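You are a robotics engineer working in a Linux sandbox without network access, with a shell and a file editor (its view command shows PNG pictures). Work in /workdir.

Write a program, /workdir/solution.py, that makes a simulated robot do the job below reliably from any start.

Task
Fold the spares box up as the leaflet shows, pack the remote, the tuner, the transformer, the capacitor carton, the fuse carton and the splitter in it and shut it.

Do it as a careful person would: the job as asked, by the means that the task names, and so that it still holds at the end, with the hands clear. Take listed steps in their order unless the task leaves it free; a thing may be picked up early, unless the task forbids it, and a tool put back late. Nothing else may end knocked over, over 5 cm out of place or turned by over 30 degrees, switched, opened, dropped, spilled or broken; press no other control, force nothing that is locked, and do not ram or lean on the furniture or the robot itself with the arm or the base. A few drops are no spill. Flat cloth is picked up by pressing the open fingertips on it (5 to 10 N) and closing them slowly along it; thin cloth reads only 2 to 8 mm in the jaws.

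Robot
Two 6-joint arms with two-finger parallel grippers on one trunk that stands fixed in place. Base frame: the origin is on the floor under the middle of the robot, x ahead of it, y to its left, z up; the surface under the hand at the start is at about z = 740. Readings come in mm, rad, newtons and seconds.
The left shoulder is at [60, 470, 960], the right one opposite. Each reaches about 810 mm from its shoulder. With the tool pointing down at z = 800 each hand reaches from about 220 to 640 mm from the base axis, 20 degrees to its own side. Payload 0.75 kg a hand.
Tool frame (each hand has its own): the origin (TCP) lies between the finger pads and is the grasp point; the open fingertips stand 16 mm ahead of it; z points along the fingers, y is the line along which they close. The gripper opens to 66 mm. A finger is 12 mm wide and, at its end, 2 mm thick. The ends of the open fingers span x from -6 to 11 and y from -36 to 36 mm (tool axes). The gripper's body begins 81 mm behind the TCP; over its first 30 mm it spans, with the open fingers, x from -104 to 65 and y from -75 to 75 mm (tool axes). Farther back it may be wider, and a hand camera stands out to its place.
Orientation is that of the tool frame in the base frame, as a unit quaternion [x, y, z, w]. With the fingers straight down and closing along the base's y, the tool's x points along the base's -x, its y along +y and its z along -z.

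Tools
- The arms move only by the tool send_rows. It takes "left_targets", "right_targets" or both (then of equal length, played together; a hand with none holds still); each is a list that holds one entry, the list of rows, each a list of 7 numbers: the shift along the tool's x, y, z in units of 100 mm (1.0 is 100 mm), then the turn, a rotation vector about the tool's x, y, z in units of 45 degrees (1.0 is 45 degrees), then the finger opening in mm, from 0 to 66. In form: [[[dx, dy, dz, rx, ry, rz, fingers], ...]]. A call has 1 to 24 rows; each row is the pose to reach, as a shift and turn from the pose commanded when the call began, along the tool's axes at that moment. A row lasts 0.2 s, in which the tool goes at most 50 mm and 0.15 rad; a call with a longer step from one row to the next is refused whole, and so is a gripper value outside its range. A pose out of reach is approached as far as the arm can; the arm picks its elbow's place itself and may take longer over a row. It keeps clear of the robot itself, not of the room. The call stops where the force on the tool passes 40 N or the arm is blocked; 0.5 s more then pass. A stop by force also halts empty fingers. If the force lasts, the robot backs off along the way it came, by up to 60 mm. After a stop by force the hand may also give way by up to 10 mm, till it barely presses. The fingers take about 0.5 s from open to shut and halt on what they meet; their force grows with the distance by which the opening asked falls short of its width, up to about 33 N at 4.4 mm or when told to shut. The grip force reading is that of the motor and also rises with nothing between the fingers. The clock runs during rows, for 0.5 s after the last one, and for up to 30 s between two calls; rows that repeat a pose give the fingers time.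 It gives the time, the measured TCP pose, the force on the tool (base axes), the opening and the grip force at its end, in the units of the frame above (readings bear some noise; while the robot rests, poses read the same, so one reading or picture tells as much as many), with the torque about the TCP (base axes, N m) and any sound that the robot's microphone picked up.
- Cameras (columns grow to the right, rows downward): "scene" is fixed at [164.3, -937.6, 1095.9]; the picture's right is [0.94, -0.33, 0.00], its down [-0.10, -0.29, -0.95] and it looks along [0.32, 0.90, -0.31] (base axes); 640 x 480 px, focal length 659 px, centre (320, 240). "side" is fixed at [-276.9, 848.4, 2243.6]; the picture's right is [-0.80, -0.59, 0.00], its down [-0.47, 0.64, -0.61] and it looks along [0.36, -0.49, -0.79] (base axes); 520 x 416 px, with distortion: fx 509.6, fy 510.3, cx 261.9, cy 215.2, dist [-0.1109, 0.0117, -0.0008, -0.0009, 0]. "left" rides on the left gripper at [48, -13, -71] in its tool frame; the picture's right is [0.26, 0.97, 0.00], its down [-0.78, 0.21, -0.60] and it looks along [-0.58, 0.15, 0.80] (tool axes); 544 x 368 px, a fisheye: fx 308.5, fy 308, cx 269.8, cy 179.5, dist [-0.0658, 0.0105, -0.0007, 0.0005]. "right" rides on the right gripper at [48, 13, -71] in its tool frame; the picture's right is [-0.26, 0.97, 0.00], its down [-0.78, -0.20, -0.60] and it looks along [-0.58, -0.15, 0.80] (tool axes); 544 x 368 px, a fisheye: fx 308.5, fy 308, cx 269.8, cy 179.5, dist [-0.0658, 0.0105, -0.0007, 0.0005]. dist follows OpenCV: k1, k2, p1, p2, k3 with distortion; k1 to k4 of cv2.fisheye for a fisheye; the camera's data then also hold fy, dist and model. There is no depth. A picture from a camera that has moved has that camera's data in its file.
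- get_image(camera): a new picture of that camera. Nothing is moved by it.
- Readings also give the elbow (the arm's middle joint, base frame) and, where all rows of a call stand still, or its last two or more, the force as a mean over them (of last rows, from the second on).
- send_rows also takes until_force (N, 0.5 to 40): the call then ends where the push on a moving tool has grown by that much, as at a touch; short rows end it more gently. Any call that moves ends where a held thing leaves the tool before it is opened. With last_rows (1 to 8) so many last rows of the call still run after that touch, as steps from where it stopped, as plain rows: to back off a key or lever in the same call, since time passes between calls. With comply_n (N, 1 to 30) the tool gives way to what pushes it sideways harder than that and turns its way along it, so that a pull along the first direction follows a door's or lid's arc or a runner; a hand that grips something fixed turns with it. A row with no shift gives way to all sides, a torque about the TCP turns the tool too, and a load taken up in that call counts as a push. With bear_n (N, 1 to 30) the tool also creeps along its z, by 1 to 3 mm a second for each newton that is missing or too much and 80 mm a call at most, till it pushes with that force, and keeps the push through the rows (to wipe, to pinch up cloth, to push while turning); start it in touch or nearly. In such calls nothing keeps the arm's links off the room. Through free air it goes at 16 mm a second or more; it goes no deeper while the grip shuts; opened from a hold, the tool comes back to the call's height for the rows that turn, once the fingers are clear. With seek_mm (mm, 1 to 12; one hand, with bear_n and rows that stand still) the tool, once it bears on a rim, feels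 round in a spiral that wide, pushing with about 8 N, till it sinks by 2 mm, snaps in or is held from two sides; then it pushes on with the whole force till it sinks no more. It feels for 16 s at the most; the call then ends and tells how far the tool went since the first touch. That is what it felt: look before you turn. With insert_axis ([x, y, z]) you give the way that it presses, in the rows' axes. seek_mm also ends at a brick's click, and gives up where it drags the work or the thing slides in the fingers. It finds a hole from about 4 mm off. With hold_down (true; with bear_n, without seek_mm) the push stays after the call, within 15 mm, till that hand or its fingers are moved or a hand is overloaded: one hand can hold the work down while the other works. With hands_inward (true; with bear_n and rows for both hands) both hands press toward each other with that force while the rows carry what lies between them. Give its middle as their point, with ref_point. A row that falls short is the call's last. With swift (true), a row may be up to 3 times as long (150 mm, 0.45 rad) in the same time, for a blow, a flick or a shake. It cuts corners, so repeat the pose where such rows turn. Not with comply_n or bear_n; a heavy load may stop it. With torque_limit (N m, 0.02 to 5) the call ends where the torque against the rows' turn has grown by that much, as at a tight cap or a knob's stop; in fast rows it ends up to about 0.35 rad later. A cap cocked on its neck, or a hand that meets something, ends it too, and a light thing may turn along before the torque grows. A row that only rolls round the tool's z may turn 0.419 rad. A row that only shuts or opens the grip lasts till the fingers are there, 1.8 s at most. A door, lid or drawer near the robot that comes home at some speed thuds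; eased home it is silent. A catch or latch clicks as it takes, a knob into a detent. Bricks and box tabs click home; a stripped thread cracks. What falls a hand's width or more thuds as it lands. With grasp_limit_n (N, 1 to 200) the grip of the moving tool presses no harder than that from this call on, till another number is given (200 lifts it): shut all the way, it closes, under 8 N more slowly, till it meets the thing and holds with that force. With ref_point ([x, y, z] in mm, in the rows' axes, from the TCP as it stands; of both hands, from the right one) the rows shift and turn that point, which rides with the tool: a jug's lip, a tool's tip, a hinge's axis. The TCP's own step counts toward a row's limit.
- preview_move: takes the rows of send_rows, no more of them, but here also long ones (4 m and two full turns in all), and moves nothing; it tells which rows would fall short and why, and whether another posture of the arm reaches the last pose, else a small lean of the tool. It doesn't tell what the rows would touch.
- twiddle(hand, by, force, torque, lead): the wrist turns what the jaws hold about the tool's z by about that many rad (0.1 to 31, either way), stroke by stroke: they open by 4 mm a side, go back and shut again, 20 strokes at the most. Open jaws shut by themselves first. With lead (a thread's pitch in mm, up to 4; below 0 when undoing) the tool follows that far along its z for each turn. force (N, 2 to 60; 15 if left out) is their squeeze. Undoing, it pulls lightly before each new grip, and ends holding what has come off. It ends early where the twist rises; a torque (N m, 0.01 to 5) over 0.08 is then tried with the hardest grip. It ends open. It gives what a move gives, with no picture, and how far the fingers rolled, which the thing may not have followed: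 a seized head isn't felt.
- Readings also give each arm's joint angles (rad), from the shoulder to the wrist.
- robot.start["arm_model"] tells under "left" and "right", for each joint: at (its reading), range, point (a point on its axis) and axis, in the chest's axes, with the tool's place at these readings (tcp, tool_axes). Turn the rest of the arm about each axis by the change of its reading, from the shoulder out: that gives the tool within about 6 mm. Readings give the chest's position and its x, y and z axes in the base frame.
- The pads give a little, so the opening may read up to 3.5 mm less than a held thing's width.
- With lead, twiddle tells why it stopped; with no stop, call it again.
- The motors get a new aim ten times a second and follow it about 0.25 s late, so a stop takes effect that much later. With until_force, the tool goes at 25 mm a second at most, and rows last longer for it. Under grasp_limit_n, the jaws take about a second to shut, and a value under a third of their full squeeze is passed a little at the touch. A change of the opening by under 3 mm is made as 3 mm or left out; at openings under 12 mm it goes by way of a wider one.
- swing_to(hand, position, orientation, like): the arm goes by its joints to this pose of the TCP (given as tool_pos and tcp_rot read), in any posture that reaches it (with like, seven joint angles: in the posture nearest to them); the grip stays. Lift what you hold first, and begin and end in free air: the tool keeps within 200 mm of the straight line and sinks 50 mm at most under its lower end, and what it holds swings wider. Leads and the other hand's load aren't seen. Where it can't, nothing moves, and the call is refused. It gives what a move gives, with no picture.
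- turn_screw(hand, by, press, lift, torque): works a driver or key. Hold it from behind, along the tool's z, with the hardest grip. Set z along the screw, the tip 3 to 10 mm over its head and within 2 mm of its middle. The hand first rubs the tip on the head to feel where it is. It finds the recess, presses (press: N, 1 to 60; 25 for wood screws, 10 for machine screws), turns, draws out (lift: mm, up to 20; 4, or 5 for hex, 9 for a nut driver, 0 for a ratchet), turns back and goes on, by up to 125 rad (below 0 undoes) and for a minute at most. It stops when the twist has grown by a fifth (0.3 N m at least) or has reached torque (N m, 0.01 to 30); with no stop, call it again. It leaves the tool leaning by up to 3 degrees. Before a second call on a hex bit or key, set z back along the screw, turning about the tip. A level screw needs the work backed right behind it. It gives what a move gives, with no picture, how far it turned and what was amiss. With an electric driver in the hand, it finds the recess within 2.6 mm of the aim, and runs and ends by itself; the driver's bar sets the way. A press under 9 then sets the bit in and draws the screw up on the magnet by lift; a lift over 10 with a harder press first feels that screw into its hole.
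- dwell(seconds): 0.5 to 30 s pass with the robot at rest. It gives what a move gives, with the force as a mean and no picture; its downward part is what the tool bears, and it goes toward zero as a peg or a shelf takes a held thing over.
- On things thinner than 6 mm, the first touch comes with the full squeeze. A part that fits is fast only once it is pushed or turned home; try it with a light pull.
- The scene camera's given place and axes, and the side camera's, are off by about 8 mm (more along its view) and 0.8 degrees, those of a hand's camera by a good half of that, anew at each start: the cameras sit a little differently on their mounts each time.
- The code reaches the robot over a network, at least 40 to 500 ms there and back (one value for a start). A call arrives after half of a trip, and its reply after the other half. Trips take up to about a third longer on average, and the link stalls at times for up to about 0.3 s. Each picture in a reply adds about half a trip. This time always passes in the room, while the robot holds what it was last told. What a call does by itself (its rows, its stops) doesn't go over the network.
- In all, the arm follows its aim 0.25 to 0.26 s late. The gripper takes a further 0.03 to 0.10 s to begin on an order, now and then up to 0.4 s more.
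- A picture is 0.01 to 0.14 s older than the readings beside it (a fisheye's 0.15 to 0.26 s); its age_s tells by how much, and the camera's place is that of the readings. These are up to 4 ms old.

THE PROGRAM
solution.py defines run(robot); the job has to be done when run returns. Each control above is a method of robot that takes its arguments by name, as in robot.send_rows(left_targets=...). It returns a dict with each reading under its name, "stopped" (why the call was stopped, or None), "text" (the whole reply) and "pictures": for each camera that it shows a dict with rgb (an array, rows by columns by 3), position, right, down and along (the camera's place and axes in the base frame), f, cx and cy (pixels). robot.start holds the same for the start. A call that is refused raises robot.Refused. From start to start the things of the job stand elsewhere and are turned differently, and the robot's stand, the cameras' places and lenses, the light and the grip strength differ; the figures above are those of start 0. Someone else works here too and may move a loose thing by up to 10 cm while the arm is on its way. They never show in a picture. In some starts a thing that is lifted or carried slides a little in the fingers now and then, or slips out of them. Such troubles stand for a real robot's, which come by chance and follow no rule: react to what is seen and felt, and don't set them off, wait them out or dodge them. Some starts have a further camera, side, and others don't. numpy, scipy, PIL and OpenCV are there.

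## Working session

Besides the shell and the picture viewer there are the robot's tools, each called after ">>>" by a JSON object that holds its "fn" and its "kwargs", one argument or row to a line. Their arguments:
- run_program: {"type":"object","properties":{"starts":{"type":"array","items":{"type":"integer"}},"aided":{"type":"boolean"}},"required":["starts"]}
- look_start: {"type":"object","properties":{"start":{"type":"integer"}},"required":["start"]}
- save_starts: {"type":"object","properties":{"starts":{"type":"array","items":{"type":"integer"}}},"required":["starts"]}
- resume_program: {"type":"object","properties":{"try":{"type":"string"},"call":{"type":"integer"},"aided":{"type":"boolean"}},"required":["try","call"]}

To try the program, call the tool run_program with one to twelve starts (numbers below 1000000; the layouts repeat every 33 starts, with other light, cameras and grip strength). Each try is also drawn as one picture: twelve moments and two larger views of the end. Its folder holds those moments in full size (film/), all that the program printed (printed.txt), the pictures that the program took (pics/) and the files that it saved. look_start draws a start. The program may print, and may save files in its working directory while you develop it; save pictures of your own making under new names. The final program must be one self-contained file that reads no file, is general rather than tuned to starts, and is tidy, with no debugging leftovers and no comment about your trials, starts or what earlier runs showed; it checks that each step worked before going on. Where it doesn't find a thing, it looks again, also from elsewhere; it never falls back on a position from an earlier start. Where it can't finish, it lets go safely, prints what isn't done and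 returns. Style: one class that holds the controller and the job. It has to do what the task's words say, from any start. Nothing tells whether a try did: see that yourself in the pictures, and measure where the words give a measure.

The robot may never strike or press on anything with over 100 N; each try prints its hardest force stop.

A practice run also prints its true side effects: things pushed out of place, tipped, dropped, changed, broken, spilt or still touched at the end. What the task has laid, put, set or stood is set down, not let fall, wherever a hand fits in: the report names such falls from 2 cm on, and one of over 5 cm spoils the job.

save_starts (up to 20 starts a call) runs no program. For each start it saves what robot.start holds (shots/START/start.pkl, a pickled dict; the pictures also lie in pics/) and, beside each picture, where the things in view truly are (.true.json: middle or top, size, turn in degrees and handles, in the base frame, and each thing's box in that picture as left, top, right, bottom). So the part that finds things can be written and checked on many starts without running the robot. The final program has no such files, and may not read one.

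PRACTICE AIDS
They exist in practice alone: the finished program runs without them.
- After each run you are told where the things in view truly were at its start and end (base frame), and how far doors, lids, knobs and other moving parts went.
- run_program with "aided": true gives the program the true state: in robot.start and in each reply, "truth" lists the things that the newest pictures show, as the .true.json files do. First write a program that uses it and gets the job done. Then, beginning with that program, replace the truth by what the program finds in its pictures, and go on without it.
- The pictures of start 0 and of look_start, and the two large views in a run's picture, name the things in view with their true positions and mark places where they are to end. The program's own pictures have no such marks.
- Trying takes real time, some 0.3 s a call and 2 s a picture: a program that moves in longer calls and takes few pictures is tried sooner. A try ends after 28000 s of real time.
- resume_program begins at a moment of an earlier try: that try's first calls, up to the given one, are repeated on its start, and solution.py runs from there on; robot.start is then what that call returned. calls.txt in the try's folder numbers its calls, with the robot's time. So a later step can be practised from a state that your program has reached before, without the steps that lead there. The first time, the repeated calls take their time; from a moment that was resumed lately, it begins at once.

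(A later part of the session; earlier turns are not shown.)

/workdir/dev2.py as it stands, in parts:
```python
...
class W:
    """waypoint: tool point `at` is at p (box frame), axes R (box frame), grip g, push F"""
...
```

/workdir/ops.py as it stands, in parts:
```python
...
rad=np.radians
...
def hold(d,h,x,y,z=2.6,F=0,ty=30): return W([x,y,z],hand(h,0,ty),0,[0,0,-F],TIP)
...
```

```bash
cd /workdir && ls && cat solution.py && cat dev2.py
```

```text
__pycache__
cal0.py
cam.py
dev.py
dev2.py
dry.py
fing.py
fit0.py
kin.py
kp0.py
lag0.py
lag1.py
lag2.py
lay.py
lg
mont.py
ops.py
parts.py
pics
qerr.py
runs
shots
solution.py
st
start0
top.py
v
import sys; sys.path.insert(0,'/workdir')
from ops import *
def run(robot):
    d=Dev2(robot)
    try: job(d)
    finally: d.save()
def job(d):
    lock(d); d.keep(); pitch(d,1,42); d.keep(); raise_(d); d.keep(); turn(d,360,0); d.keep()
    wing(d,-1); wing(d,1); d.keep(); flap(d); d.keep()
import numpy as np, pickle, time, os, sys
from dev import *
KP=np.array([92,300,190,55,100,15.])
def jac(h,q):
    p,R=fk(h,q); J=np.zeros((6,6))
    for k in range(6):
        p2,R2=fk(h,q+np.eye(6)[k]*1e-5); J[:3,k]=(p2-p)/1e-2; J[3:,k]=rv(R2@R.T)/1e-5
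    return J
def band(h,q):
    p,R,e,w=fk(h,q,True); u=Rz(SG[h]*q[0])[:,0]; a,b,c=(e-sh(h))@u/300,(w-e)@u/300,(p-w)@u/300
    g1=a+.65*b+.2*c; g2=b+.3*c
    return np.array([0,-18.8*g1,-5.5*g2,0,-8.6*c,0])/1e3,np.array([4.4,2.6+8.3*abs(g1),4.5+4.4*abs(g2),2.7,2.2,5.2])/1e3
def axes(z,y):
    z=unit(z); y=np.array(y,float); y=unit(y-z*(y@z)); return np.c_[np.cross(y,z),y,z]
CAL0={'left':(np.radians([1.2,.8,-1.1,-3.6,.9,-.7]),np.array([-.2,-2.3,0])),'right':(np.radians([.4,.8,-1.2,-2.9,3.4,2.1]),np.array([5.1,5.7,0]))}
class W:
    """waypoint: tool point `at` is at p (box frame), axes R (box frame), grip g, push F"""
    def __init__(s,p=None,R=None,g=None,F=(0,0,0),at=(4.4,0,16)): s.p,s.R,s.g,s.F,s.at=p,R,g,np.array(F,float),np.array(at,float)
class Dev2(Dev):
    def __init__(s,robot,cal=CAL0):
        super().__init__(robot); s.cal=cal
        if robot.start['time_s']>0:
            t=robot.start['time_s']; f=max((float(f[:-4]),f) for f in os.listdir('/workdir/st') if float(f[:-4])<=t+.6)[1]; s.say('state',f,t)
            s.__dict__.update(pickle.load(open('/workdir/st/'+f,'rb')))
            for h in SG:
                if s.bias[h].any() and s.last['time_s']>0 and hasattr(robot,'swing_to'):
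                    c,hw=band(h,s.q[h]); s.cmd[h]=fk(h,s.q[h]+c+hw*s.dir[h]); s.aim[h]=s.true(h); s.bias[h]=np.zeros(6)
            return
        s.dir={h:np.zeros(6) for h in SG}; s.bias={h:np.zeros(6) for h in SG}; s.F={h:np.zeros(3) for h in SG}; s.n0=0
        s.cmd={h:(s.p[h]+[2,0,9],tool(0)) for h in SG}; s.aim={h:s.true(h) for h in SG}
        s.box(robot.start)
    def keep(s):
        if s.last['time_s']<0: return
        os.makedirs('/workdir/st',exist_ok=True); d={k:getattr(s,k) for k in('dir','bias','F','cmd','aim','g','bo','bR')}; d['n0']=s.n0+len(s.log)-1
        pickle.dump(d,open('/workdir/st/%.1f.pkl'%s.last['time_s'],'wb')); s.say('KEPT call',d['n0'])
    def box(s,r):
        for t in r.get('truth',[]):
            if t['name']=='spares box': s.bo=np.r_[t['centre'][:2],740]; s.bR=Rz(np.radians(t['yaw']))
    def pic(s,cam,upd=True):
        c=super().pic(cam)
        if upd: s.box(s.log[-1][2])
        return c
    def true(s,h,q=None):
        p,R=fk(h,(s.q[h] if q is None else q)+s.cal[h][0]); return p+s.cal[h][1],R
    def tip(s,h,at=(4.4,0,16)):
        p,R=s.true(h); return s.bR.T@(p+R@at-s.bo)
    def inv(s,h,p,R):
        q=ik(h,p-s.cal[h][1],R)
        if q is None: raise ValueError('reach %s %s'%(h,p))
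        q=q-s.cal[h][0]
        if (q<LO).any() or (q>HI).any(): raise ValueError('limit %s %s %s'%(h,p,q.round(2).tolist()))
        if q[4]<.2: s.say('SINGULAR',h,q.round(2).tolist())
        return q
    def run(s,left=None,right=None,v=25,w=0.11,hold=0,tag='',learn=False,quiet=False,**kw):
        paths={h:(x if isinstance(x,list) else [x]) for h,x in (('left',left),('right',right)) if x is not None}
        n=max(map(len,paths.values())); rows={h:[] for h in paths}; cur={h:(*s.aim[h],s.g[h],s.F[h]) for h in paths}
        for i in range(n):
            nx={}; at={}
            for h in paths:
                e=paths[h][min(i,len(paths[h])-1)]; R=cur[h][1] if e.R is None else s.bR@e.R; at[h]=e.at
                p=cur[h][0]+cur[h][1]@e.at if e.p is None else s.bo+s.bR@np.array(e.p,float)
                nx[h]=(p-R@e.at,R,cur[h][2] if e.g is None else e.g,s.bR@e.F)
            k=max(1,int(np.ceil(max(max(np.linalg.norm(nx[h][0]-cur[h][0])/v,np.linalg.norm(rv(cur[h][1].T@nx[h][1]))/w) for h in paths)-1e-6)))
            for h in paths:
                (p0,R0,g0,F0),(p1,R1,g1,F1)=cur[h],nx[h]; d=rv(R0.T@R1); a,b=p0+R0@at[h],p1+R1@at[h]
                for j in range(1,k+1):
                    u=j/k; R=R0@mat(d*u); rows[h].append((a+(b-a)*u-R@at[h],R,g1,F0+(F1-F0)*u))
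            cur=nx
        for h in paths: rows[h]+=[rows[h][-1]]*hold
        cm={}
        for h in paths:
            q0=s.inv(h,*s.aim[h]); out=[]
            for p,R,g,F in rows[h]:
                q=s.inv(h,p,R); s.dir[h]=np.clip(s.dir[h]+(q-q0)/.001,-1,1); q0=q; c,hw=band(h,q)
                qc=q+c+s.bias[h]+hw*s.dir[h]+(jac(h,q)[:3].T@F/KP if F.any() else 0); out.append((*fk(h,qc),g,p,R,F,q,qc))
            cm[h]=out
        full={h:[] for h in paths}; prev={h:s.cmd[h] for h in paths}; lim=3 if kw.get('swift') else 1
        for i in range(len(out)):
            k=int(max(max(np.linalg.norm(cm[h][i][0]-prev[h][0])/48,np.linalg.norm(rv(prev[h][1].T@cm[h][i][1]))/.145) for h in paths)/lim)+1
            for h in paths:
                e=cm[h][i]; d=rv(prev[h][1].T@e[1])
                for j in range(1,k+1): full[h].append((prev[h][0]+(e[0]-prev[h][0])*j/k,prev[h][1]@mat(d*j/k),*e[2:]))
                prev[h]=e[:2]
        for a in range(0,len(full[h]),24):
            arg={}; end={}
            for h in paths:
                p0,R0=s.cmd[h]; out=[]
                for pc,Rc,g,p,R,F,q,qc in full[h][a:a+24]:
                    out.append([*map(float,R0.T@(pc-p0)/100),*map(float,rv(R0.T@Rc)/(np.pi/4)),float(g)])
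                arg[h+'_targets']=[out]; s.cmd[h]=(pc,Rc); s.aim[h]=(p,R); s.g[h]=g; s.F[h]=F; end[h]=(q,qc)
            r=s.call('send_rows',**arg,**kw)
            odd=[k+': '+str(r[k]) for k in r if k not in s.r.start and 'mean force' not in k and 'allow a turn' not in k and 'stops so' not in k]
            for h in paths:
                q,qc=end[h]; p,R=s.aim[h]; pt,Rt=s.true(h); a_=at[h]; s.log[-1][2]['qc_'+h]=qc
                if not quiet or odd: s.say(s.n0+len(s.log)-1,tag,h[0],'at',s.tip(h,a_),'err',s.bR.T@(pt+Rt@a_-p-R@a_),'F',s.bR.T@np.array(r[h+'_wrist_force']),'g',r[h+'_opening'],(r['stopped'] or '')[:70],*odd); odd=[]
                if r['stopped'] or any(k.startswith(h+' hand out') for k in r):
                    s.cmd[h]=(s.p[h].copy(),s.R[h].copy()); s.aim[h]=s.true(h); s.F[h]=np.zeros(3)
                elif learn: s.cmd[h]=fk(h,s.q[h]+qc-q)
            if r['stopped']: break
        return r
    def ang(s,name):
        return s.truth['spares box '+name]['now']
def lean(x,y,close):
    """fingers point down, leaning by x, y degrees toward box +X, +Y; close: direction of tool y"""
    return axes([np.tan(np.radians(x)),np.tan(np.radians(y)),-1],close)
```

```bash
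cd /workdir && cat ops.py
```

```text
from dev2 import *
rad=np.radians
def hand(h,lx=0,ly=0):
    """closing along X, camera toward the own shoulder; lean ly along the arm's heading, then lx toward +X"""
    return Ry(-rad(lx))@tool(90*SG[h],ly)
def outer(R,sx,g=66): return (9.3,g/2*np.sign(R[0,1]*sx),16)
TIP=(9.3,0,16)
def drag(d,x,y,yaw,F=6):
    RL,RR=hand('left',0,10),hand('right',0,10)
    def P(z,f=0): return dict(left=W([0,230,z],RL,0,[0,0,-f],TIP),right=W([0,-40,z],RR,0,[0,0,-f],TIP))
    d.run(**P(60)); d.run(**P(15),learn=True); d.run(**P(2.6,F),v=5)
    d.bo=np.array([x,y,740.]); d.bR=Rz(rad(yaw))
    d.run(**P(2.6,F),v=8,tag='drag'); d.run(**P(70)); d.pic('scene')
def plank(d,sx,y,N,top,under=0):
    """side sx is held down, the opposite edge is lifted"""
    h,o=('right','left') if sx>0 else ('left','right'); ty={'left':30,'right':35}
    RH=hand(h,0,ty[h]); RO=hand(o,5*sx,ty[o]); a=outer(RO,-sx)
    def lift(psi,r=281,z=0,n=N,fz=0):
        T=Ry(sx*rad(psi)); return W(np.array([sx*116.5,y,1.3])+T@[-sx*r,0,z-1.3],Ry(sx*rad(psi)*.5)@RO,66,T@[sx*n,0,-fz],a)
    hold=lambda z,f=0:W([sx*137,y,z],RH,0,[0,0,-f],TIP)
    d.run(**{h:hold(70),o:lift(0,287,70,0)}); d.run(**{h:hold(15),o:lift(0,287,15,0)},learn=True)
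    d.run(**{h:hold(2.6,18),o:lift(0,286,under,0,4*(under==0))},v=5,tag='down')
    d.run(**{o:[lift(0,281,under,0,4*(under==0)),lift(0,281,under,N,4*(under==0))]},v=4,tag='engage')
    up=[lift(p,z=under) for p in (0,1,3,6,*np.arange(12,top+1,6))]
    d.run(**{o:up},v=35,tag='up'); d.pic('scene',False)
    d.call('dwell',seconds=3)
    d.run(**{o:up[::-1][1:-1]+[lift(.5,287,under,0)]},v=35,tag='lower')
    d.run(**{h:hold(70),o:lift(0,290,70,0)}); d.pic('scene')
U=np.arange(0,61,1.)
def finger(g,side=0):
    """points on the long edges of one finger (side +-1 in tool y) or of both"""
    return np.array([[x,s*y,16-u] for s in ((side,) if side else (1,-1)) for u in U for x in (-.5-.21*u,9.3+.35*u) for y in (g/2+.09*u,g/2+2.07+.42*u)])
def touch(R,P,at,tip,n,plane,up,edge):
    """shift tip (the place of tool point `at`) along n till the finger points below the edge just touch the plane"""
    Q=(P-at)@R.T+tip; m=Q@up<=edge
    return tip+n*(plane-(Q[m]@n).min())
def hold(d,h,x,y,z=2.6,F=0,ty=30): return W([x,y,z],hand(h,0,ty),0,[0,0,-F],TIP)
def bend(d,h,o,hd,path,groups,f,fmax,tol=2.5,tag='bend'):
    """path(angle, force) is followed group by group; the force adapts to the lag, the holder pushes back and tracks the box"""
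    p0=d.tip(o,hd.at); bo=d.bo.copy()
    for G in groups:
        for i in range(4):
            ws=[path(t,f) for t in (G if i==0 else G[-1:])]
            hs=[W(hd.p-d.bR.T@(d.bo-bo),hd.R,hd.g,hd.F-w.F*[1,1,0],hd.at) for w in ws]
            d.run(**{h:ws,o:hs},v=10,quiet=True)
            sh_=(d.tip(o,hd.at)+d.bR.T@(d.bo-bo)-p0)*[1,1,0]; n=unit(path(G[-1],1).F)
            lag=n@(ws[-1].p+sh_-d.bR.T@(d.bo-bo)-d.tip(h,ws[-1].at)); d.bo=bo+d.bR@sh_
            d.say(d.n0+len(d.log)-1,tag,G[-1],'f %.1f lag %.1f'%(f,lag),'tip',d.tip(h,ws[-1].at),'shift',sh_,d.last['stopped'] or '')
            k=1/(n[2]**2/1.5+(1-n[2]**2)/.45); f0=f; f=float(np.clip(f+.8*k*lag,0,fmax))
            if lag<tol or f0>=fmax: break
    return f
def side(d,sx,a0,top=150,secs=8):
    h,o=('right','left') if sx>0 else ('left','right'); y=-50*sx
    R=hand(h,-5*sx,35 if sx>0 else 20); a=outer(R,sx); P=finger(66,np.sign(a[1])); H=np.array([sx*116.5,y,1.3])
    def arc(th,f=0,gap=0):
        t=rad(th); u=np.array([sx*np.cos(t),0,np.sin(t)]); n=np.array([sx*np.sin(t),0,-np.cos(t)])
        if th<=100:
            e=H+48*u+1.3*n; dz=min(np.interp(th,[60,100],[16,11]),e[2]); p=e-[sx*(dz*np.tan(rad(10))-gap),0,dz]; N=-n if th>65 else unit(-n-np.interp(th,[20,70],[5,0])*u)
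        else: p=H+37*u+1.3*n; N=unit(-n-[0,0,np.interp(th,[125,145],[0,1])])
        return W(p,R,66,N*f,a)
    out=lambda z:W([sx*171,y,z],R,66,at=a); hd=hold(d,o,0,-y*1.3,F=24)
    d.run(**{h:out(70),o:hold(d,o,0,-y*1.3,70)}); d.run(**{h:out(15),o:hold(d,o,0,-y*1.3,15)},learn=True)
    d.run(**{h:out(0),o:hd},v=5,tag='down')
    f=bend(d,h,o,hd,arc,[(a0,a0,20,30,40),(55,70),(85,95),(108,120),(135,)],6,12)
    bend(d,h,o,hd,arc,[(top,)],f+3,22,1); d.pic('scene',False)
    d.call('dwell',seconds=secs); d.pic('scene',False)
    d.run(**{h:[arc(t) for t in (130,110,95)]+[W([sx*135,y,45],R,66,at=a),W([sx*135,y,80],R,66,at=a)],o:hold(d,o,0,-y*1.3,F=15)},v=12,tag='back')
    d.run(**{o:hold(d,o,0,-y*1.3,80)}); d.pic('scene')
def ear(d,sx,sy,top,secs=3,a0=-25):
    h='left' if sy>0 else 'right'; o='left' if sy<0 else 'right'; H=np.array([sx*116.5,sy*88.3,0]); r=46 if sy<0 else 43
    def arc(ph,f=0,gap=0,dz=0):
        R=Ry(sx*rad(np.interp(ph,[30,130],[4,-4])))@tool(SG[h]*(90-sx*.25*max(ph,0)),np.interp(ph,[0,90],[34,20]) if sx>0 else 15); a=outer(R,sx); a=(0,a[1],16); P=finger(66,np.sign(a[1]))
        t=rad(ph); u=np.array([-sx*np.sin(t),sy*np.cos(t),0]); n=np.array([sx*np.cos(t),sy*np.sin(t),0]); z=14+9*max(0,np.sin(t))
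        return W(touch(R,P,a,H+r*u+[0,0,z],n,H@n+1.3+gap,np.array([0,0,1.]),40)+[0,0,dz],R,66,-n*f,a)
    hd=lambda z,F=0:hold(d,o,-sx*25,-sy*70,z,F)
    d.run(**{h:arc(a0,0,12,65),o:hd(80)}); d.run(**{h:arc(a0,0,8),o:hd(15)},learn=True,v=12); d.run(**{o:hd(2.6,18)},v=5)
    bend(d,h,o,hd(2.6,18),arc,[(a0,-15,0,15,30,45),(60,75,90,105),(120,135),(top,)],1.5,4,tag='ear'); d.pic('scene',False)
    d.call('dwell',seconds=secs)
    d.run(**{h:[arc(top-20),arc(top-45),arc(top-70),arc(top-70,0,4,60)],o:hd(2.6,15)},v=12,tag='back'); d.run(**{o:hd(80)}); d.pic('scene')
def shift(d,x,y,yaw,F=7):
    def P(z,f=0): return dict(left=hold(d,'left',0,200,z,f,15),right=hold(d,'right',0,-40,z,f,15))
    d.run(**P(80)); d.run(**P(15),learn=True); d.run(**P(2.6,F),v=5)
    d.bo=np.array([x,y,740.]); d.bR=Rz(rad(yaw))
    d.run(**P(2.6,F),v=8,tag='drag'); d.run(**P(80)); d.pic('scene')
def pitch(d,sy,top=36,secs=3):
    """wall sy is held down, the tray is lifted by its near side"""
    h,o=('left','right') if sy<0 else ('right','left'); H=np.array([0,sy*91.6,1.3]); R=hand(h,4,38)
    def P(psi,g=0,dz=0):
        T=Rx(-sy*rad(psi)); return W(H+T@(np.array([-119,-sy*5,24])-H)+[0,0,dz],T@R,g)
    hd=lambda z,F=0:hold(d,o,20,sy*112,z,F,35)
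    d.run(**{h:W(None,None,40),o:W(None,None,0)})
    d.run(**{h:P(0,40,65),o:hd(85)}); d.run(**{h:P(0,40),o:hd(15)},learn=True,v=15)
    d.run(**{h:P(0),o:hd(2.6,18)},v=5,hold=2,tag='grip')
    up=[P(p) for p in np.linspace(0,top,5)[1:]]
    d.run(**{h:up},v=15,tag='pitch'); d.pic('scene',False); d.call('dwell',seconds=secs)
    d.run(**{o:hd(85)}); d.run(**{h:up[::-1][1:]+[P(0)]},v=15); d.run(**{h:P(0,30)},hold=2); d.run(**{h:P(0,30,65)}); d.pic('scene')
def roll(d,r=30,a0=15):
    h='right'; H=np.array([0,-91.6,1.3]); hd=lambda z,F=0:hold(d,'left',0,50,z,F,35)
    def arc(th,rho,g,ty,r,gap=0,f=0,fg=None):
        """front wall at th, rolled by rho; the inner finger touches the inner wall's outside r from its hinge"""
        R=Rx(rad(ty))@tool(0); dr=lambda a:np.array([0,-np.cos(rad(a)),np.sin(rad(a))]); u=dr(th+rho); n=dr(th+rho-90)
        c=H+48.1*dr(th)+6.6*dr(th+min(rho*.8,90))+r*u+(1.3+gap)*n
        return W(c,R,g if fg is None else fg,-n*f,(4.4,g/2+(2.07 if th+rho<180 else 0),16))
    d.run(left=hd(85),right=W([0,-215,90],Rx(rad(35))@tool(0),0)); d.run(left=hd(15),right=W([0,-205,10],None,0),learn=True)
    d.run(left=hd(2.6,24),v=5)
    d.run(right=[W([0,-178,6],None,0)]+[arc(t,5,0,35,33,2,1) for t in (25,40,55,70)],v=12,tag='raise')
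    d.run(right=[arc(70+i*4,5+i,11*i,35-2*i,34,0,1+i*.6) for i in range(1,6)],v=12,tag='over'); d.pic('scene',False)
    G=lambda p:np.interp(p,[90,120,135,150],[54,46,38,29]); TY=lambda p:np.interp(p,[90,150],[25,2])
    path=lambda p,f:arc(90,p,G(p),TY(p),np.interp(p,[40,150],[35,30]),0,f); f=5
    for gr in ((15,30),(45,60),(75,90),(105,120),(135,150)):
        f=bend(d,h,'left',hd(2.6,24),path,[gr],f,14,tag='roll')
    R=tool(0); d.run(left=hd(2.6,10),right=[W([0,-81,20],R,22)],v=4,hold=2,tag='pinch')
    d.run(right=[W([0,-82,10],R,24,[0,0,-3])],v=4,hold=2,tag='pinch'); lock(d)
def lock(d):
    hd=lambda z,F=0:hold(d,'left',0,50,z,F,35); P=lambda ty,g,y=-85,z=11,fz=0:W([0,y,z],Rx(rad(ty))@tool(0),g,[0,0,fz])
    d.run(left=hd(2.6,24),right=P(0,0),hold=3,tag='p')
    for ty in (7,-7,8,-8):
        r=d.run(right=P(ty,0),w=.04,hold=3,tag='rot')
        if 'click' in r.get('heard',''): break
    d.run(right=P(0,40),hold=3); d.run(right=P(0,40,z=90),left=hd(85)); d.pic('scene')
def nudge(d):
    RL,RR=hand('left',0,15),hand('right',0,15)
    def P(x,z,f=0): return dict(left=W([-x,30,z],RL,66,[f,0,0],outer(RL,-1)),right=W([x,-30,z],RR,66,[-f,0,0],outer(RR,1)))
    d.run(**P(140,90)); d.run(**P(140,30),learn=True); d.run(**P(116,30,3),v=6,hold=3,tag='nudge'); d.pic('scene',False)
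    d.run(**P(135,30)); d.run(**P(135,90)); d.pic('scene')
def lidf(b,l):
    t=rad(b+l); return np.array([0,91.6+48*np.cos(rad(b)),1.3+48*np.sin(rad(b))]),np.array([0,np.cos(t),np.sin(t)]),np.array([0,-np.sin(t),np.cos(t)])
def raise_(d,top=48):
    b0=d.ang('back wall'); hd=lambda z,F=0:hold(d,'right',0,-25,z,F,45)
    def P(t,r=190,gap=0,f=0):
        L,u,n=lidf(min(t,90),max(t-90,0)); return W(L+r*u-(1.3+gap)*n,hand('left',0,np.interp(t,[20,60],[40,55])),0,n*f,(0,0,16))
    e=lidf(b0,0); e=e[0]+212*e[1]; R=hand('left',0,40); z=max(e[2]-28,8)
    d.run(left=W([0,e[1]+25,e[2]+60],R,0),right=hd(85)); d.run(left=W([0,e[1]+20,z],R,0),right=hd(15),learn=True); d.run(right=hd(2.6,20),v=5)
    d.run(left=[W([0,e[1]-14,z],R,0),P(30,198,15),P(45,195,4),P(60),P(75),P(90,f=1)],v=20,tag='raise'); d.pic('scene',False)
    d.run(left=[P(t,160,f=1.5) for t in np.arange(102,90+top+1,12)],v=20,tag='raise'); d.pic('scene',False); d.call('dwell',seconds=5)
    d.run(left=[P(t,170) for t in (120,100,85,70)]+[P(65,190,30),P(65,260,50)],v=20); d.run(right=hd(85)); d.pic('scene')
def turn(d,x,y):
    R=tool(0); P=lambda z,g:W([0,-88.3,z],R,g)
    d.run(right=P(90,40)); d.run(right=P(22,40),learn=True); d.run(right=P(22,0),hold=3)
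    o0,a0=d.bo.copy(),np.arctan2(d.bR[1,0],d.bR[0,0]); ws=[]
    for u in np.linspace(0,1,9)[1:]:
        T=d.bR.T@Rz(a0+(-np.pi/2-a0)*u); ws.append(W(d.bR.T@(np.array([x,y,740])-o0)*u+T@[0,-88.3,23],T@R,0))
    d.run(right=ws,v=15,w=.08,tag='turn'); d.bo=np.array([x,y,740.]); d.bR=Rz(-np.pi/2)
    d.run(right=P(22,40),hold=3); d.run(right=P(90,40)); d.pic('scene')
def sideways(sx,tilt,fwd=0):
    """turned box: hand of side sx, fingers lean toward the middle, camera outward"""
    return Rx(rad(fwd))@tool(90+90*sx,tilt)
def hold2(sx,z,F=0): return W([sx*60,-35,z],sideways(sx,40),0,[0,0,-F],TIP)
HS={-1:'left',1:'right'}
def wing(d,sx,top=115,secs=4):
    h,o=HS[sx],HS[-sx]; b,l=d.ang('back wall'),d.ang('lid'); X=np.array([sx,0,0.])
    def P(w,g,s=140,k=0):
        L,u,n=lidf(b+k,l); e=X*np.cos(rad(w))+n*np.sin(rad(w)); return W(L+s*u+112*X+24*e,np.c_[e,np.cross(-u,e),-u],g,at=(4.4,0,0))
    k=max(0,100-b-l)
    def A(g,s):
        w=P(0,g,s); w.R=Rx(rad(k))@w.R; return w
    w=A(50,200); w.p=w.p+60*X
    d.run(**{h:[W(d.tip(h)*[1,1,0]+[0,0,150],None,50),w,A(50,200)],o:hold2(-sx,90)}); d.run(**{h:A(50,140),o:hold2(-sx,15)},learn=True,v=15); d.run(**{o:hold2(-sx,2.6,18)},v=5)
    d.run(**{h:P(0,50,k=k)},v=8); d.run(**{h:P(0,0,k=k)},hold=3,tag='grip'); d.pic('scene',False)
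    d.run(**{h:[P(w,0,k=k) for w in np.linspace(0,top,9)]},tag='wing'); d.pic('scene',False); d.call('dwell',seconds=secs)
    d.run(**{h:[P(w,0,k=k) for w in np.linspace(top,.58*top,4)]}); d.run(**{h:P(.58*top,24,k=k)},hold=2); d.run(**{h:P(.58*top,24,210,k)}); d.run(**{o:hold2(-sx,90)}); d.pic('scene')
def flap(d,top=105,secs=4):
    h,o='right','left'; b,l=d.ang('back wall'),d.ang('lid')
    def P(p,g,r=26):
        L,u,n=lidf(b,l); e=u*np.cos(rad(p))+n*np.sin(rad(p)); x=np.array([1.,0,0]); return W(L+172.9*u+r*e+[50,0,0],np.c_[x,np.cross(-e,x),-e],g,at=(4.4,0,0))
    k=max(0,115-b-l)
    def A(g,r):
        w=P(0,g,r); w.R=Rx(rad(k))@w.R; return w
    w=A(60,70); w.p=w.p+[100,-40,0]
    d.run(**{h:[W(d.tip(h)*[1,1,0]+[0,0,200],None,60),w,A(60,70)],o:hold2(-1,90)}); d.run(**{h:A(60,26),o:hold2(-1,15)},learn=True,v=15); d.run(**{o:hold2(-1,2.6,18)},v=5)
    d.run(**{h:A(0,26)},hold=3,tag='grip'); d.pic('scene',False)
    d.run(**{h:[P(w,0) for w in np.linspace(k,top,8)]},tag='flap'); d.pic('scene',False); d.call('dwell',seconds=secs)
    d.run(**{h:[P(w,0) for w in np.linspace(top,.57*top,4)]}); d.run(**{h:P(.57*top,30)},hold=2); d.run(**{h:P(.57*top,30,80)}); d.run(**{o:hold2(-1,90)}); d.pic('scene')
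```

```bash
cd /workdir && cat dev.py kin.py dry.py lg
```

```text
import numpy as np, pickle, time, os, sys
from scipy.spatial.transform import Rotation as Ro
from kin import *
np.set_printoptions(precision=1,suppress=True,linewidth=200)
def rv(R): return Ro.from_matrix(R).as_rotvec()
def mat(v): return Ro.from_rotvec(v).as_matrix()
def unit(v): v=np.asarray(v,float); return v/np.linalg.norm(v)
def tool(az,tilt=0,roll=0):
    """fingers lean by tilt toward azimuth az; roll 0: camera on the side opposite to az (degrees)"""
    return Rz(np.radians(az))@Ry(np.pi-np.radians(tilt))@Rz(np.radians(roll))
class Dev:
    def __init__(s,robot):
        s.r=robot; s.log=[('start',{},robot.start)]; s.f=open('log.txt','w'); s.take(robot.start)
        s.cmd={h:(s.p[h].copy(),s.R[h].copy()) for h in SG}; s.g={h:(66 if robot.start[h+'_opening']>64 else robot.start[h+'_opening']) for h in SG}
        s.truth={}
    def say(s,*a): print(*a,file=s.f,flush=True)
    def take(s,r):
        if 'left_tool_pos' in r:
            s.last=r
            s.q={h:q6(r[h+'_joint angles']) for h in SG}
            s.p={h:np.array(r[h+'_tool_pos']) for h in SG}; s.R={h:Ro.from_quat(r[h+'_tcp_rot']).as_matrix() for h in SG}
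    def call(s,name,**kw):
        r=getattr(s.r,name)(**kw); s.take(r)
        s.log.append((name,kw,r)); return r
    def save(s): pickle.dump(s.log,open('log.pkl','wb'))
    def pic(s,cam):
        r=s.call('get_image',camera=cam); r['pictures'][cam]['q']=s.q.copy()
        for t in r.get('truth',[]): s.truth[t['name']]=t
        s.say(len(s.log)-1,'pic',cam,s.angles(r)); return r['pictures'][cam]
    def angles(s,r):
        o=''
        for t in r.get('truth',[]):
            if 'now' in t and t['name'].startswith('spares'): o+=' %s=%.1f'%(''.join(w[0] if w!='wall' else 'W' for w in t['name'].split()[2:]),t['now'])
            if t['name']=='spares box': o+=' box=%s,%s,%s'%(t['centre'],t['yaw'],t['tilt'])
        return o
    def go(s,paths,v=30,w=0.14,hold=0,tag='',**kw):
        """paths: hand -> list of (p,R[,grip]); the same number of points for both hands"""
        n=len(next(iter(paths.values()))); rows={h:[] for h in paths}; cur={h:(*s.cmd[h],s.g[h]) for h in paths}
        for i in range(n):
            nx={}
            for h in paths:
                e=paths[h][i]; nx[h]=(cur[h][0] if e[0] is None else np.array(e[0],float),cur[h][1] if e[1] is None else e[1],e[2] if len(e)>2 else cur[h][2])
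            k=max(1,int(np.ceil(max(max(np.linalg.norm(nx[h][0]-cur[h][0])/v,np.linalg.norm(rv(cur[h][1].T@nx[h][1]))/w) for h in paths)-1e-6)))
            for h in paths:
                d=rv(cur[h][1].T@nx[h][1])
                for j in range(1,k+1): rows[h].append((cur[h][0]+(nx[h][0]-cur[h][0])*j/k,cur[h][1]@mat(d*j/k),nx[h][2]))
            cur=nx
        for h in paths: rows[h]+=[rows[h][-1]]*hold
        N=len(rows[h])
        for a in range(0,N,24):
            arg={}
            for h in paths:
                p0,R0=s.cmd[h]
                arg[h+'_targets']=[[[*map(float,R0.T@(p-p0)/100),*map(float,rv(R0.T@R)/(np.pi/4)),float(g)] for p,R,g in rows[h][a:a+24]]]
            r=s.call('send_rows',**arg,**kw)
            odd=[k+': '+str(r[k]) for k in r if k not in s.r.start and 'mean force' not in k and 'allow a turn' not in k]
            for h in paths:
                p,R,g=rows[h][a:a+24][-1]; s.g[h]=g
                s.cmd[h]=(p,R)
                s.say(len(s.log)-1,tag,h[0],'t=%.1f'%r['time_s'],'p',s.p[h],'err',s.p[h]-p,np.degrees(rv(s.R[h]@R.T)),'F',np.array(r[h+'_wrist_force']),'g',r[h+'_opening'],r['stopped'] or '',*odd)
                if r['stopped'] or any(k.startswith(h+' hand out') for k in r) or 'bear_n' in kw or 'comply_n' in kw: s.cmd[h]=(s.p[h].copy(),s.R[h].copy())
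            if r['stopped']: break
        return r
    def to(s,h,p=None,R=None,g=None,**kw): return s.go({h:[(p,R,s.g[h] if g is None else g)]},**kw)
import numpy as np
from scipy.spatial.transform import Rotation as Ro
L1=np.hypot(300,60); A1=np.arctan2(60,300); L2=300.0; L3=199.6
SG={'left':-1.0,'right':1.0}
LO=np.array([-3.054,-1.815,0.035,-3.054,-1.8326,-3.054]); HI=np.array([3.054,1.2217,3.1067,3.054,2.199,3.054])
def Rz(a): c,s=np.cos(a),np.sin(a); return np.array([[c,-s,0],[s,c,0],[0,0,1.]])
def Ry(a): c,s=np.cos(a),np.sin(a); return np.array([[c,0,s],[0,1.,0],[-s,0,c]])
def Rx(a): c,s=np.cos(a),np.sin(a); return np.array([[1.,0,0],[0,c,-s],[0,s,c]])
def sh(h): return np.array([60.,-470*SG[h],960.])
def q6(q): return np.array([q[0],q[1],q[3],q[4],q[5],q[6]])
def fk(h,q,full=False):
    s=SG[h]; R=Rz(s*q[0]); e=sh(h)+R@Ry(q[1]+A1)@[0,0,L1]
    R=R@Ry(q[1]+q[2]); w=e+R@[0,0,L2]
    R=R@Rz(s*q[3])@Ry(q[4])@Rz(s*q[5]); p=w+R@[0,0,L3]
    return (p,R,e,w) if full else (p,R)
def ik(h,p,R):
    s=SG[h]; w=p-R[:,2]*L3-sh(h); az=np.arctan2(w[1],w[0]); r=np.hypot(w[0],w[1]); d=np.hypot(r,w[2])
    c=(d*d-L1*L1-L2*L2)/(2*L1*L2)
    if abs(c)>1: return None
    b=np.arccos(c); a=np.arctan2(r,w[2])-np.arctan2(L2*np.sin(b),L1+L2*np.cos(b))
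    q1=a-A1; q2=b+A1
    M=(Rz(az)@Ry(q1+q2)).T@R
    q4=np.arccos(np.clip(M[2,2],-1,1)); q3=np.arctan2(M[1,2],M[0,2]); q5=np.arctan2(M[2,1],-M[2,0])
    return np.array([s*az,q1,q2,s*q3,q4,s*q5])
if __name__=='__main__':
    import pickle
    np.set_printoptions(precision=3,suppress=True,linewidth=200)
    for n in range(0,33,4):
        s=pickle.load(open(f'shots/{n}/start.pkl','rb'))
        for h in SG:
            q=q6(s[h+'_joint angles']); p,R=fk(h,q); Rm=Ro.from_quat(s[h+'_tcp_rot']).as_matrix()
            c=s['pictures'][h]; C=np.c_[c['right'],c['down'],c['along']]
            print(n,h,p-s[h+'_tool_pos'],Ro.from_matrix(R.T@Rm).as_rotvec(),ik(h,p,R)-q,Rm.T@(c['position']-s[h+'_tool_pos']),Rm.T@c['along'],c['f'],c['cx'],c['cy'],c['rgb'].shape)
# kinematic dry run: checks reach/limits/row sizes with a perfect robot
import pickle,sys,os,copy
from dev2 import *
import dev2
class Fake:
    Refused=RuntimeError
    def __init__(s,n,t=None):
        s.start=pickle.load(open(f'/workdir/shots/{n}/start.pkl','rb'))
        import top; s.start['truth']=list(top.truth(n).values()); s.s=dict(s.start); s.c={h:(np.array(s.s[h+'_tool_pos'])+[2,0,9],tool(0)) for h in SG}; s.t=0
        if t: s.start['time_s']=t; s.c=pickle.load(open('/workdir/st/%.1f.pkl'%t,'rb'))['cmd']; s.s['truth']=[]
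    def send_rows(s,**kw):
        for h in SG:
            if h+'_targets' in kw:
                p0,R0=s.c[h]; pp,Rp=p0,R0
                for r in kw[h+'_targets'][0]:
                    p,R=p0+R0@r[:3]*100,R0@mat(np.array(r[3:6])*np.pi/4)
                    assert np.linalg.norm(p-pp)<50 and np.linalg.norm(rv(Rp.T@R))<.15,'step'; pp,Rp=p,R
                s.c[h]=(p,R); q=ik(h,p,R); q=q-band(h,q)[0]; p,R=fk(h,q); n=len(kw[h+'_targets'][0])
                s.s[h+'_tool_pos']=p; s.s[h+'_tcp_rot']=Ro.from_matrix(R).as_quat(); s.s[h+'_joint angles']=np.insert(q,2,0)
        s.t+=n*.2+1; s.s['time_s']=-1
        return dict(s.s)
    def get_image(s,camera): s.t+=2; return {'pictures':{camera:dict(s.start['pictures'][camera])},'stopped':None}
    def dwell(s,seconds): s.t+=seconds; return dict(s.s)
dev2.Dev2.ang=lambda s,n:{'back wall':50 if s.bR[0,0]<.5 else 15,'lid':25}.get(n,90)
f=Fake(int(sys.argv[1]),float(sys.argv[2]) if len(sys.argv)>2 else None); os.chdir('/tmp'); import solution; solution.run(f); print('dry ok, s:',f.t)
#!/bin/bash
d=$(ls -d runs/${1:-*}* | tail -1); [ -z "$1" ] && d=$(ls -d runs/* | tail -1); cut -c1-${W:-190} $d/log.txt | sed -E 's/ [a-zW]+=-?0(\.[0-9])?\b//g' | sed 's/\[ */[/g; s/  */ /g; s/\.0,/,/g'
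```

```bash
cd /workdir && python3 - <<'E'
import re
s=open('ops.py').read()
s=s.replace("return W(L+172.9*u+r*e+[50,0,0],np.c_[x,np.cross(-e,x),-e],g,at=(4.4,0,0))","return W(L+172.9*u+r*e+[40,0,0],np.c_[x,np.cross(-e,x),-e]@Ry(-rad(35)),g,at=(4.4,0,0))")
s=s.replace("hd=lambda z,F=0:hold(d,'right',0,-25,z,F,45)","hd=lambda z,F=0:hold(d,'right',0,-10,z,F,30)")
open('ops.py','w').write(s)
E
ls st; python3 dry.py 0 292.5; grep -c SING /tmp/log.txt; grep -B1 -A1 SING /tmp/log.txt | cut -c1-150 | head -40
```

```text
10.6.pkl
129.7.pkl
230.9.pkl
263.7.pkl
287.3.pkl
292.5.pkl
30.6.pkl
49.4.pkl
dry ok, s: 213.20000000000002
25
165 grip r at [-119.    -5.    24.1] err [0.  0.  0.1] F [-0.8  0.7  0.4] g 65.9 
SINGULAR right [0.98, 0.45, 2.09, 1.29, 0.18, -1.76]
166 pitch r at [-118.5   34.    81.3] err [ 0.5 -1.  -1.5] F [-0.8  0.7  0.4] g 65.9 
--
169  l at [ 22.7 110.3 100.5] err [ 2.7 -1.7 15.5] F [ 0.2  0.3 -0.2] g 65.9 
SINGULAR right [0.98, 0.45, 2.09, 1.29, 0.18, -1.76]
170  r at [-118.5  -11.9   20.4] err [ 0.5 -6.9 -3.6] F [-0.8  0.7  0.4] g 65.9 
--
38 pic scene 
SINGULAR right [1.05, 0.34, 2.01, -0.1, 0.15, 0.73]
SINGULAR right [1.03, 0.33, 2.02, 0.12, 0.12, 0.39]
SINGULAR right [1.0, 0.33, 2.04, 0.43, 0.1, -0.04]
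SINGULAR right [0.98, 0.33, 2.05, 0.75, 0.11, -0.48]
SINGULAR right [0.95, 0.33, 2.06, 0.99, 0.14, -0.83]
SINGULAR right [0.93, 0.33, 2.06, 1.13, 0.19, -1.09]
192  l at [-230.2   69.2  176.3] err [-3.5  2.  -1. ] F [-0.3  0.2 -0.2] g 65.9 
--
75 pic scene 
SINGULAR right [0.75, 0.42, 1.58, 0.18, 0.16, -1.21]
SINGULAR right [0.77, 0.41, 1.63, -0.12, 0.05, -0.95]
SINGULAR right [0.79, 0.41, 1.68, -1.43, 0.0, 0.32]
SINGULAR right [0.8, 0.42, 1.72, -2.3, 0.08, 1.15]
SINGULAR right [0.81, 0.43, 1.76, -2.5, 0.19, 1.31]
229 flap r at [ 40.5 140.8 189.1] err [  0.5  -0.4 -15.9] F [-0.8 -0.7  0.4] g 65.9 
77 pic scene 
SINGULAR right [0.81, 0.42, 1.74, -2.43, 0.14, 1.26]
SINGULAR right [0.79, 0.41, 1.7, -1.99, 0.03, 0.87]
SINGULAR right [0.78, 0.41, 1.65, -0.39, 0.02, -0.7]
SINGULAR right [0.76, 0.42, 1.59, 0.13, 0.13, -1.17]
232  r at [ 41.6 155.4 213.3] err [  1.6   6.6 -10.2] F [-0.8 -0.7  0.4] g 65.9 
SINGULAR right [0.76, 0.42, 1.59, 0.13, 0.13, -1.17]
SINGULAR right [0.76, 0.42, 1.59, 0.13, 0.13, -1.17]
SINGULAR right [0.76, 0.42, 1.59, 0.13, 0.13, -1.17]
SINGULAR right [0.76, 0.42, 1.59, 0.13, 0.13, -1.17]
233  r at [ 41.6 155.4 213.3] err [  1.6   6.6 -10.2] F [-0.8 -0.7  0.4] g 65.9 
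SINGULAR right [0.76, 0.42, 1.59, 0.13, 0.13, -1.17]
SINGULAR right [0.78, 0.37, 1.62, 0.04, 0.15, -1.07]
SINGULAR right [0.8, 0.33, 1.64, -0.03, 0.17, -0.99]
SINGULAR right [0.82, 0.29, 1.66, -0.1, 0.19, -0.92]
234  r at [ 41.1 110.7 259.6] err [ 1.1 -0.1 -2.2] F [-0.8 -0.7  0.4] g 65.9 
```

```bash
cd /workdir && sed -i 's/+r\*e+\[40,0,0\],np.c_\[x,np.cross(-e,x),-e\]@Ry(-rad(35))/+r*e+[55,0,0],np.c_[x,np.cross(-e,x),-e]@Ry(-rad(15))/; s/sideways(sx,40),0/sideways(sx,35,-10),0/' ops.py && python3 dry.py 0 292.5; grep -c SING /tmp/log.txt; grep -B1 -A1 SING /tmp/log.txt | cut -c1-150 | head -40
```

```text
dry ok, s: 213.00000000000003
2
165 grip r at [-119.    -5.    24.1] err [0.  0.  0.1] F [-0.8  0.7  0.4] g 65.9 
SINGULAR right [0.98, 0.45, 2.09, 1.29, 0.18, -1.76]
166 pitch r at [-118.5   34.    81.3] err [ 0.5 -1.  -1.5] F [-0.8  0.7  0.4] g 65.9 
--
169  l at [ 22.7 110.3 100.5] err [ 2.7 -1.7 15.5] F [ 0.2  0.3 -0.2] g 65.9 
SINGULAR right [0.98, 0.45, 2.09, 1.29, 0.18, -1.76]
170  r at [-118.5  -11.9   20.4] err [ 0.5 -6.9 -3.6] F [-0.8  0.7  0.4] g 65.9 
```

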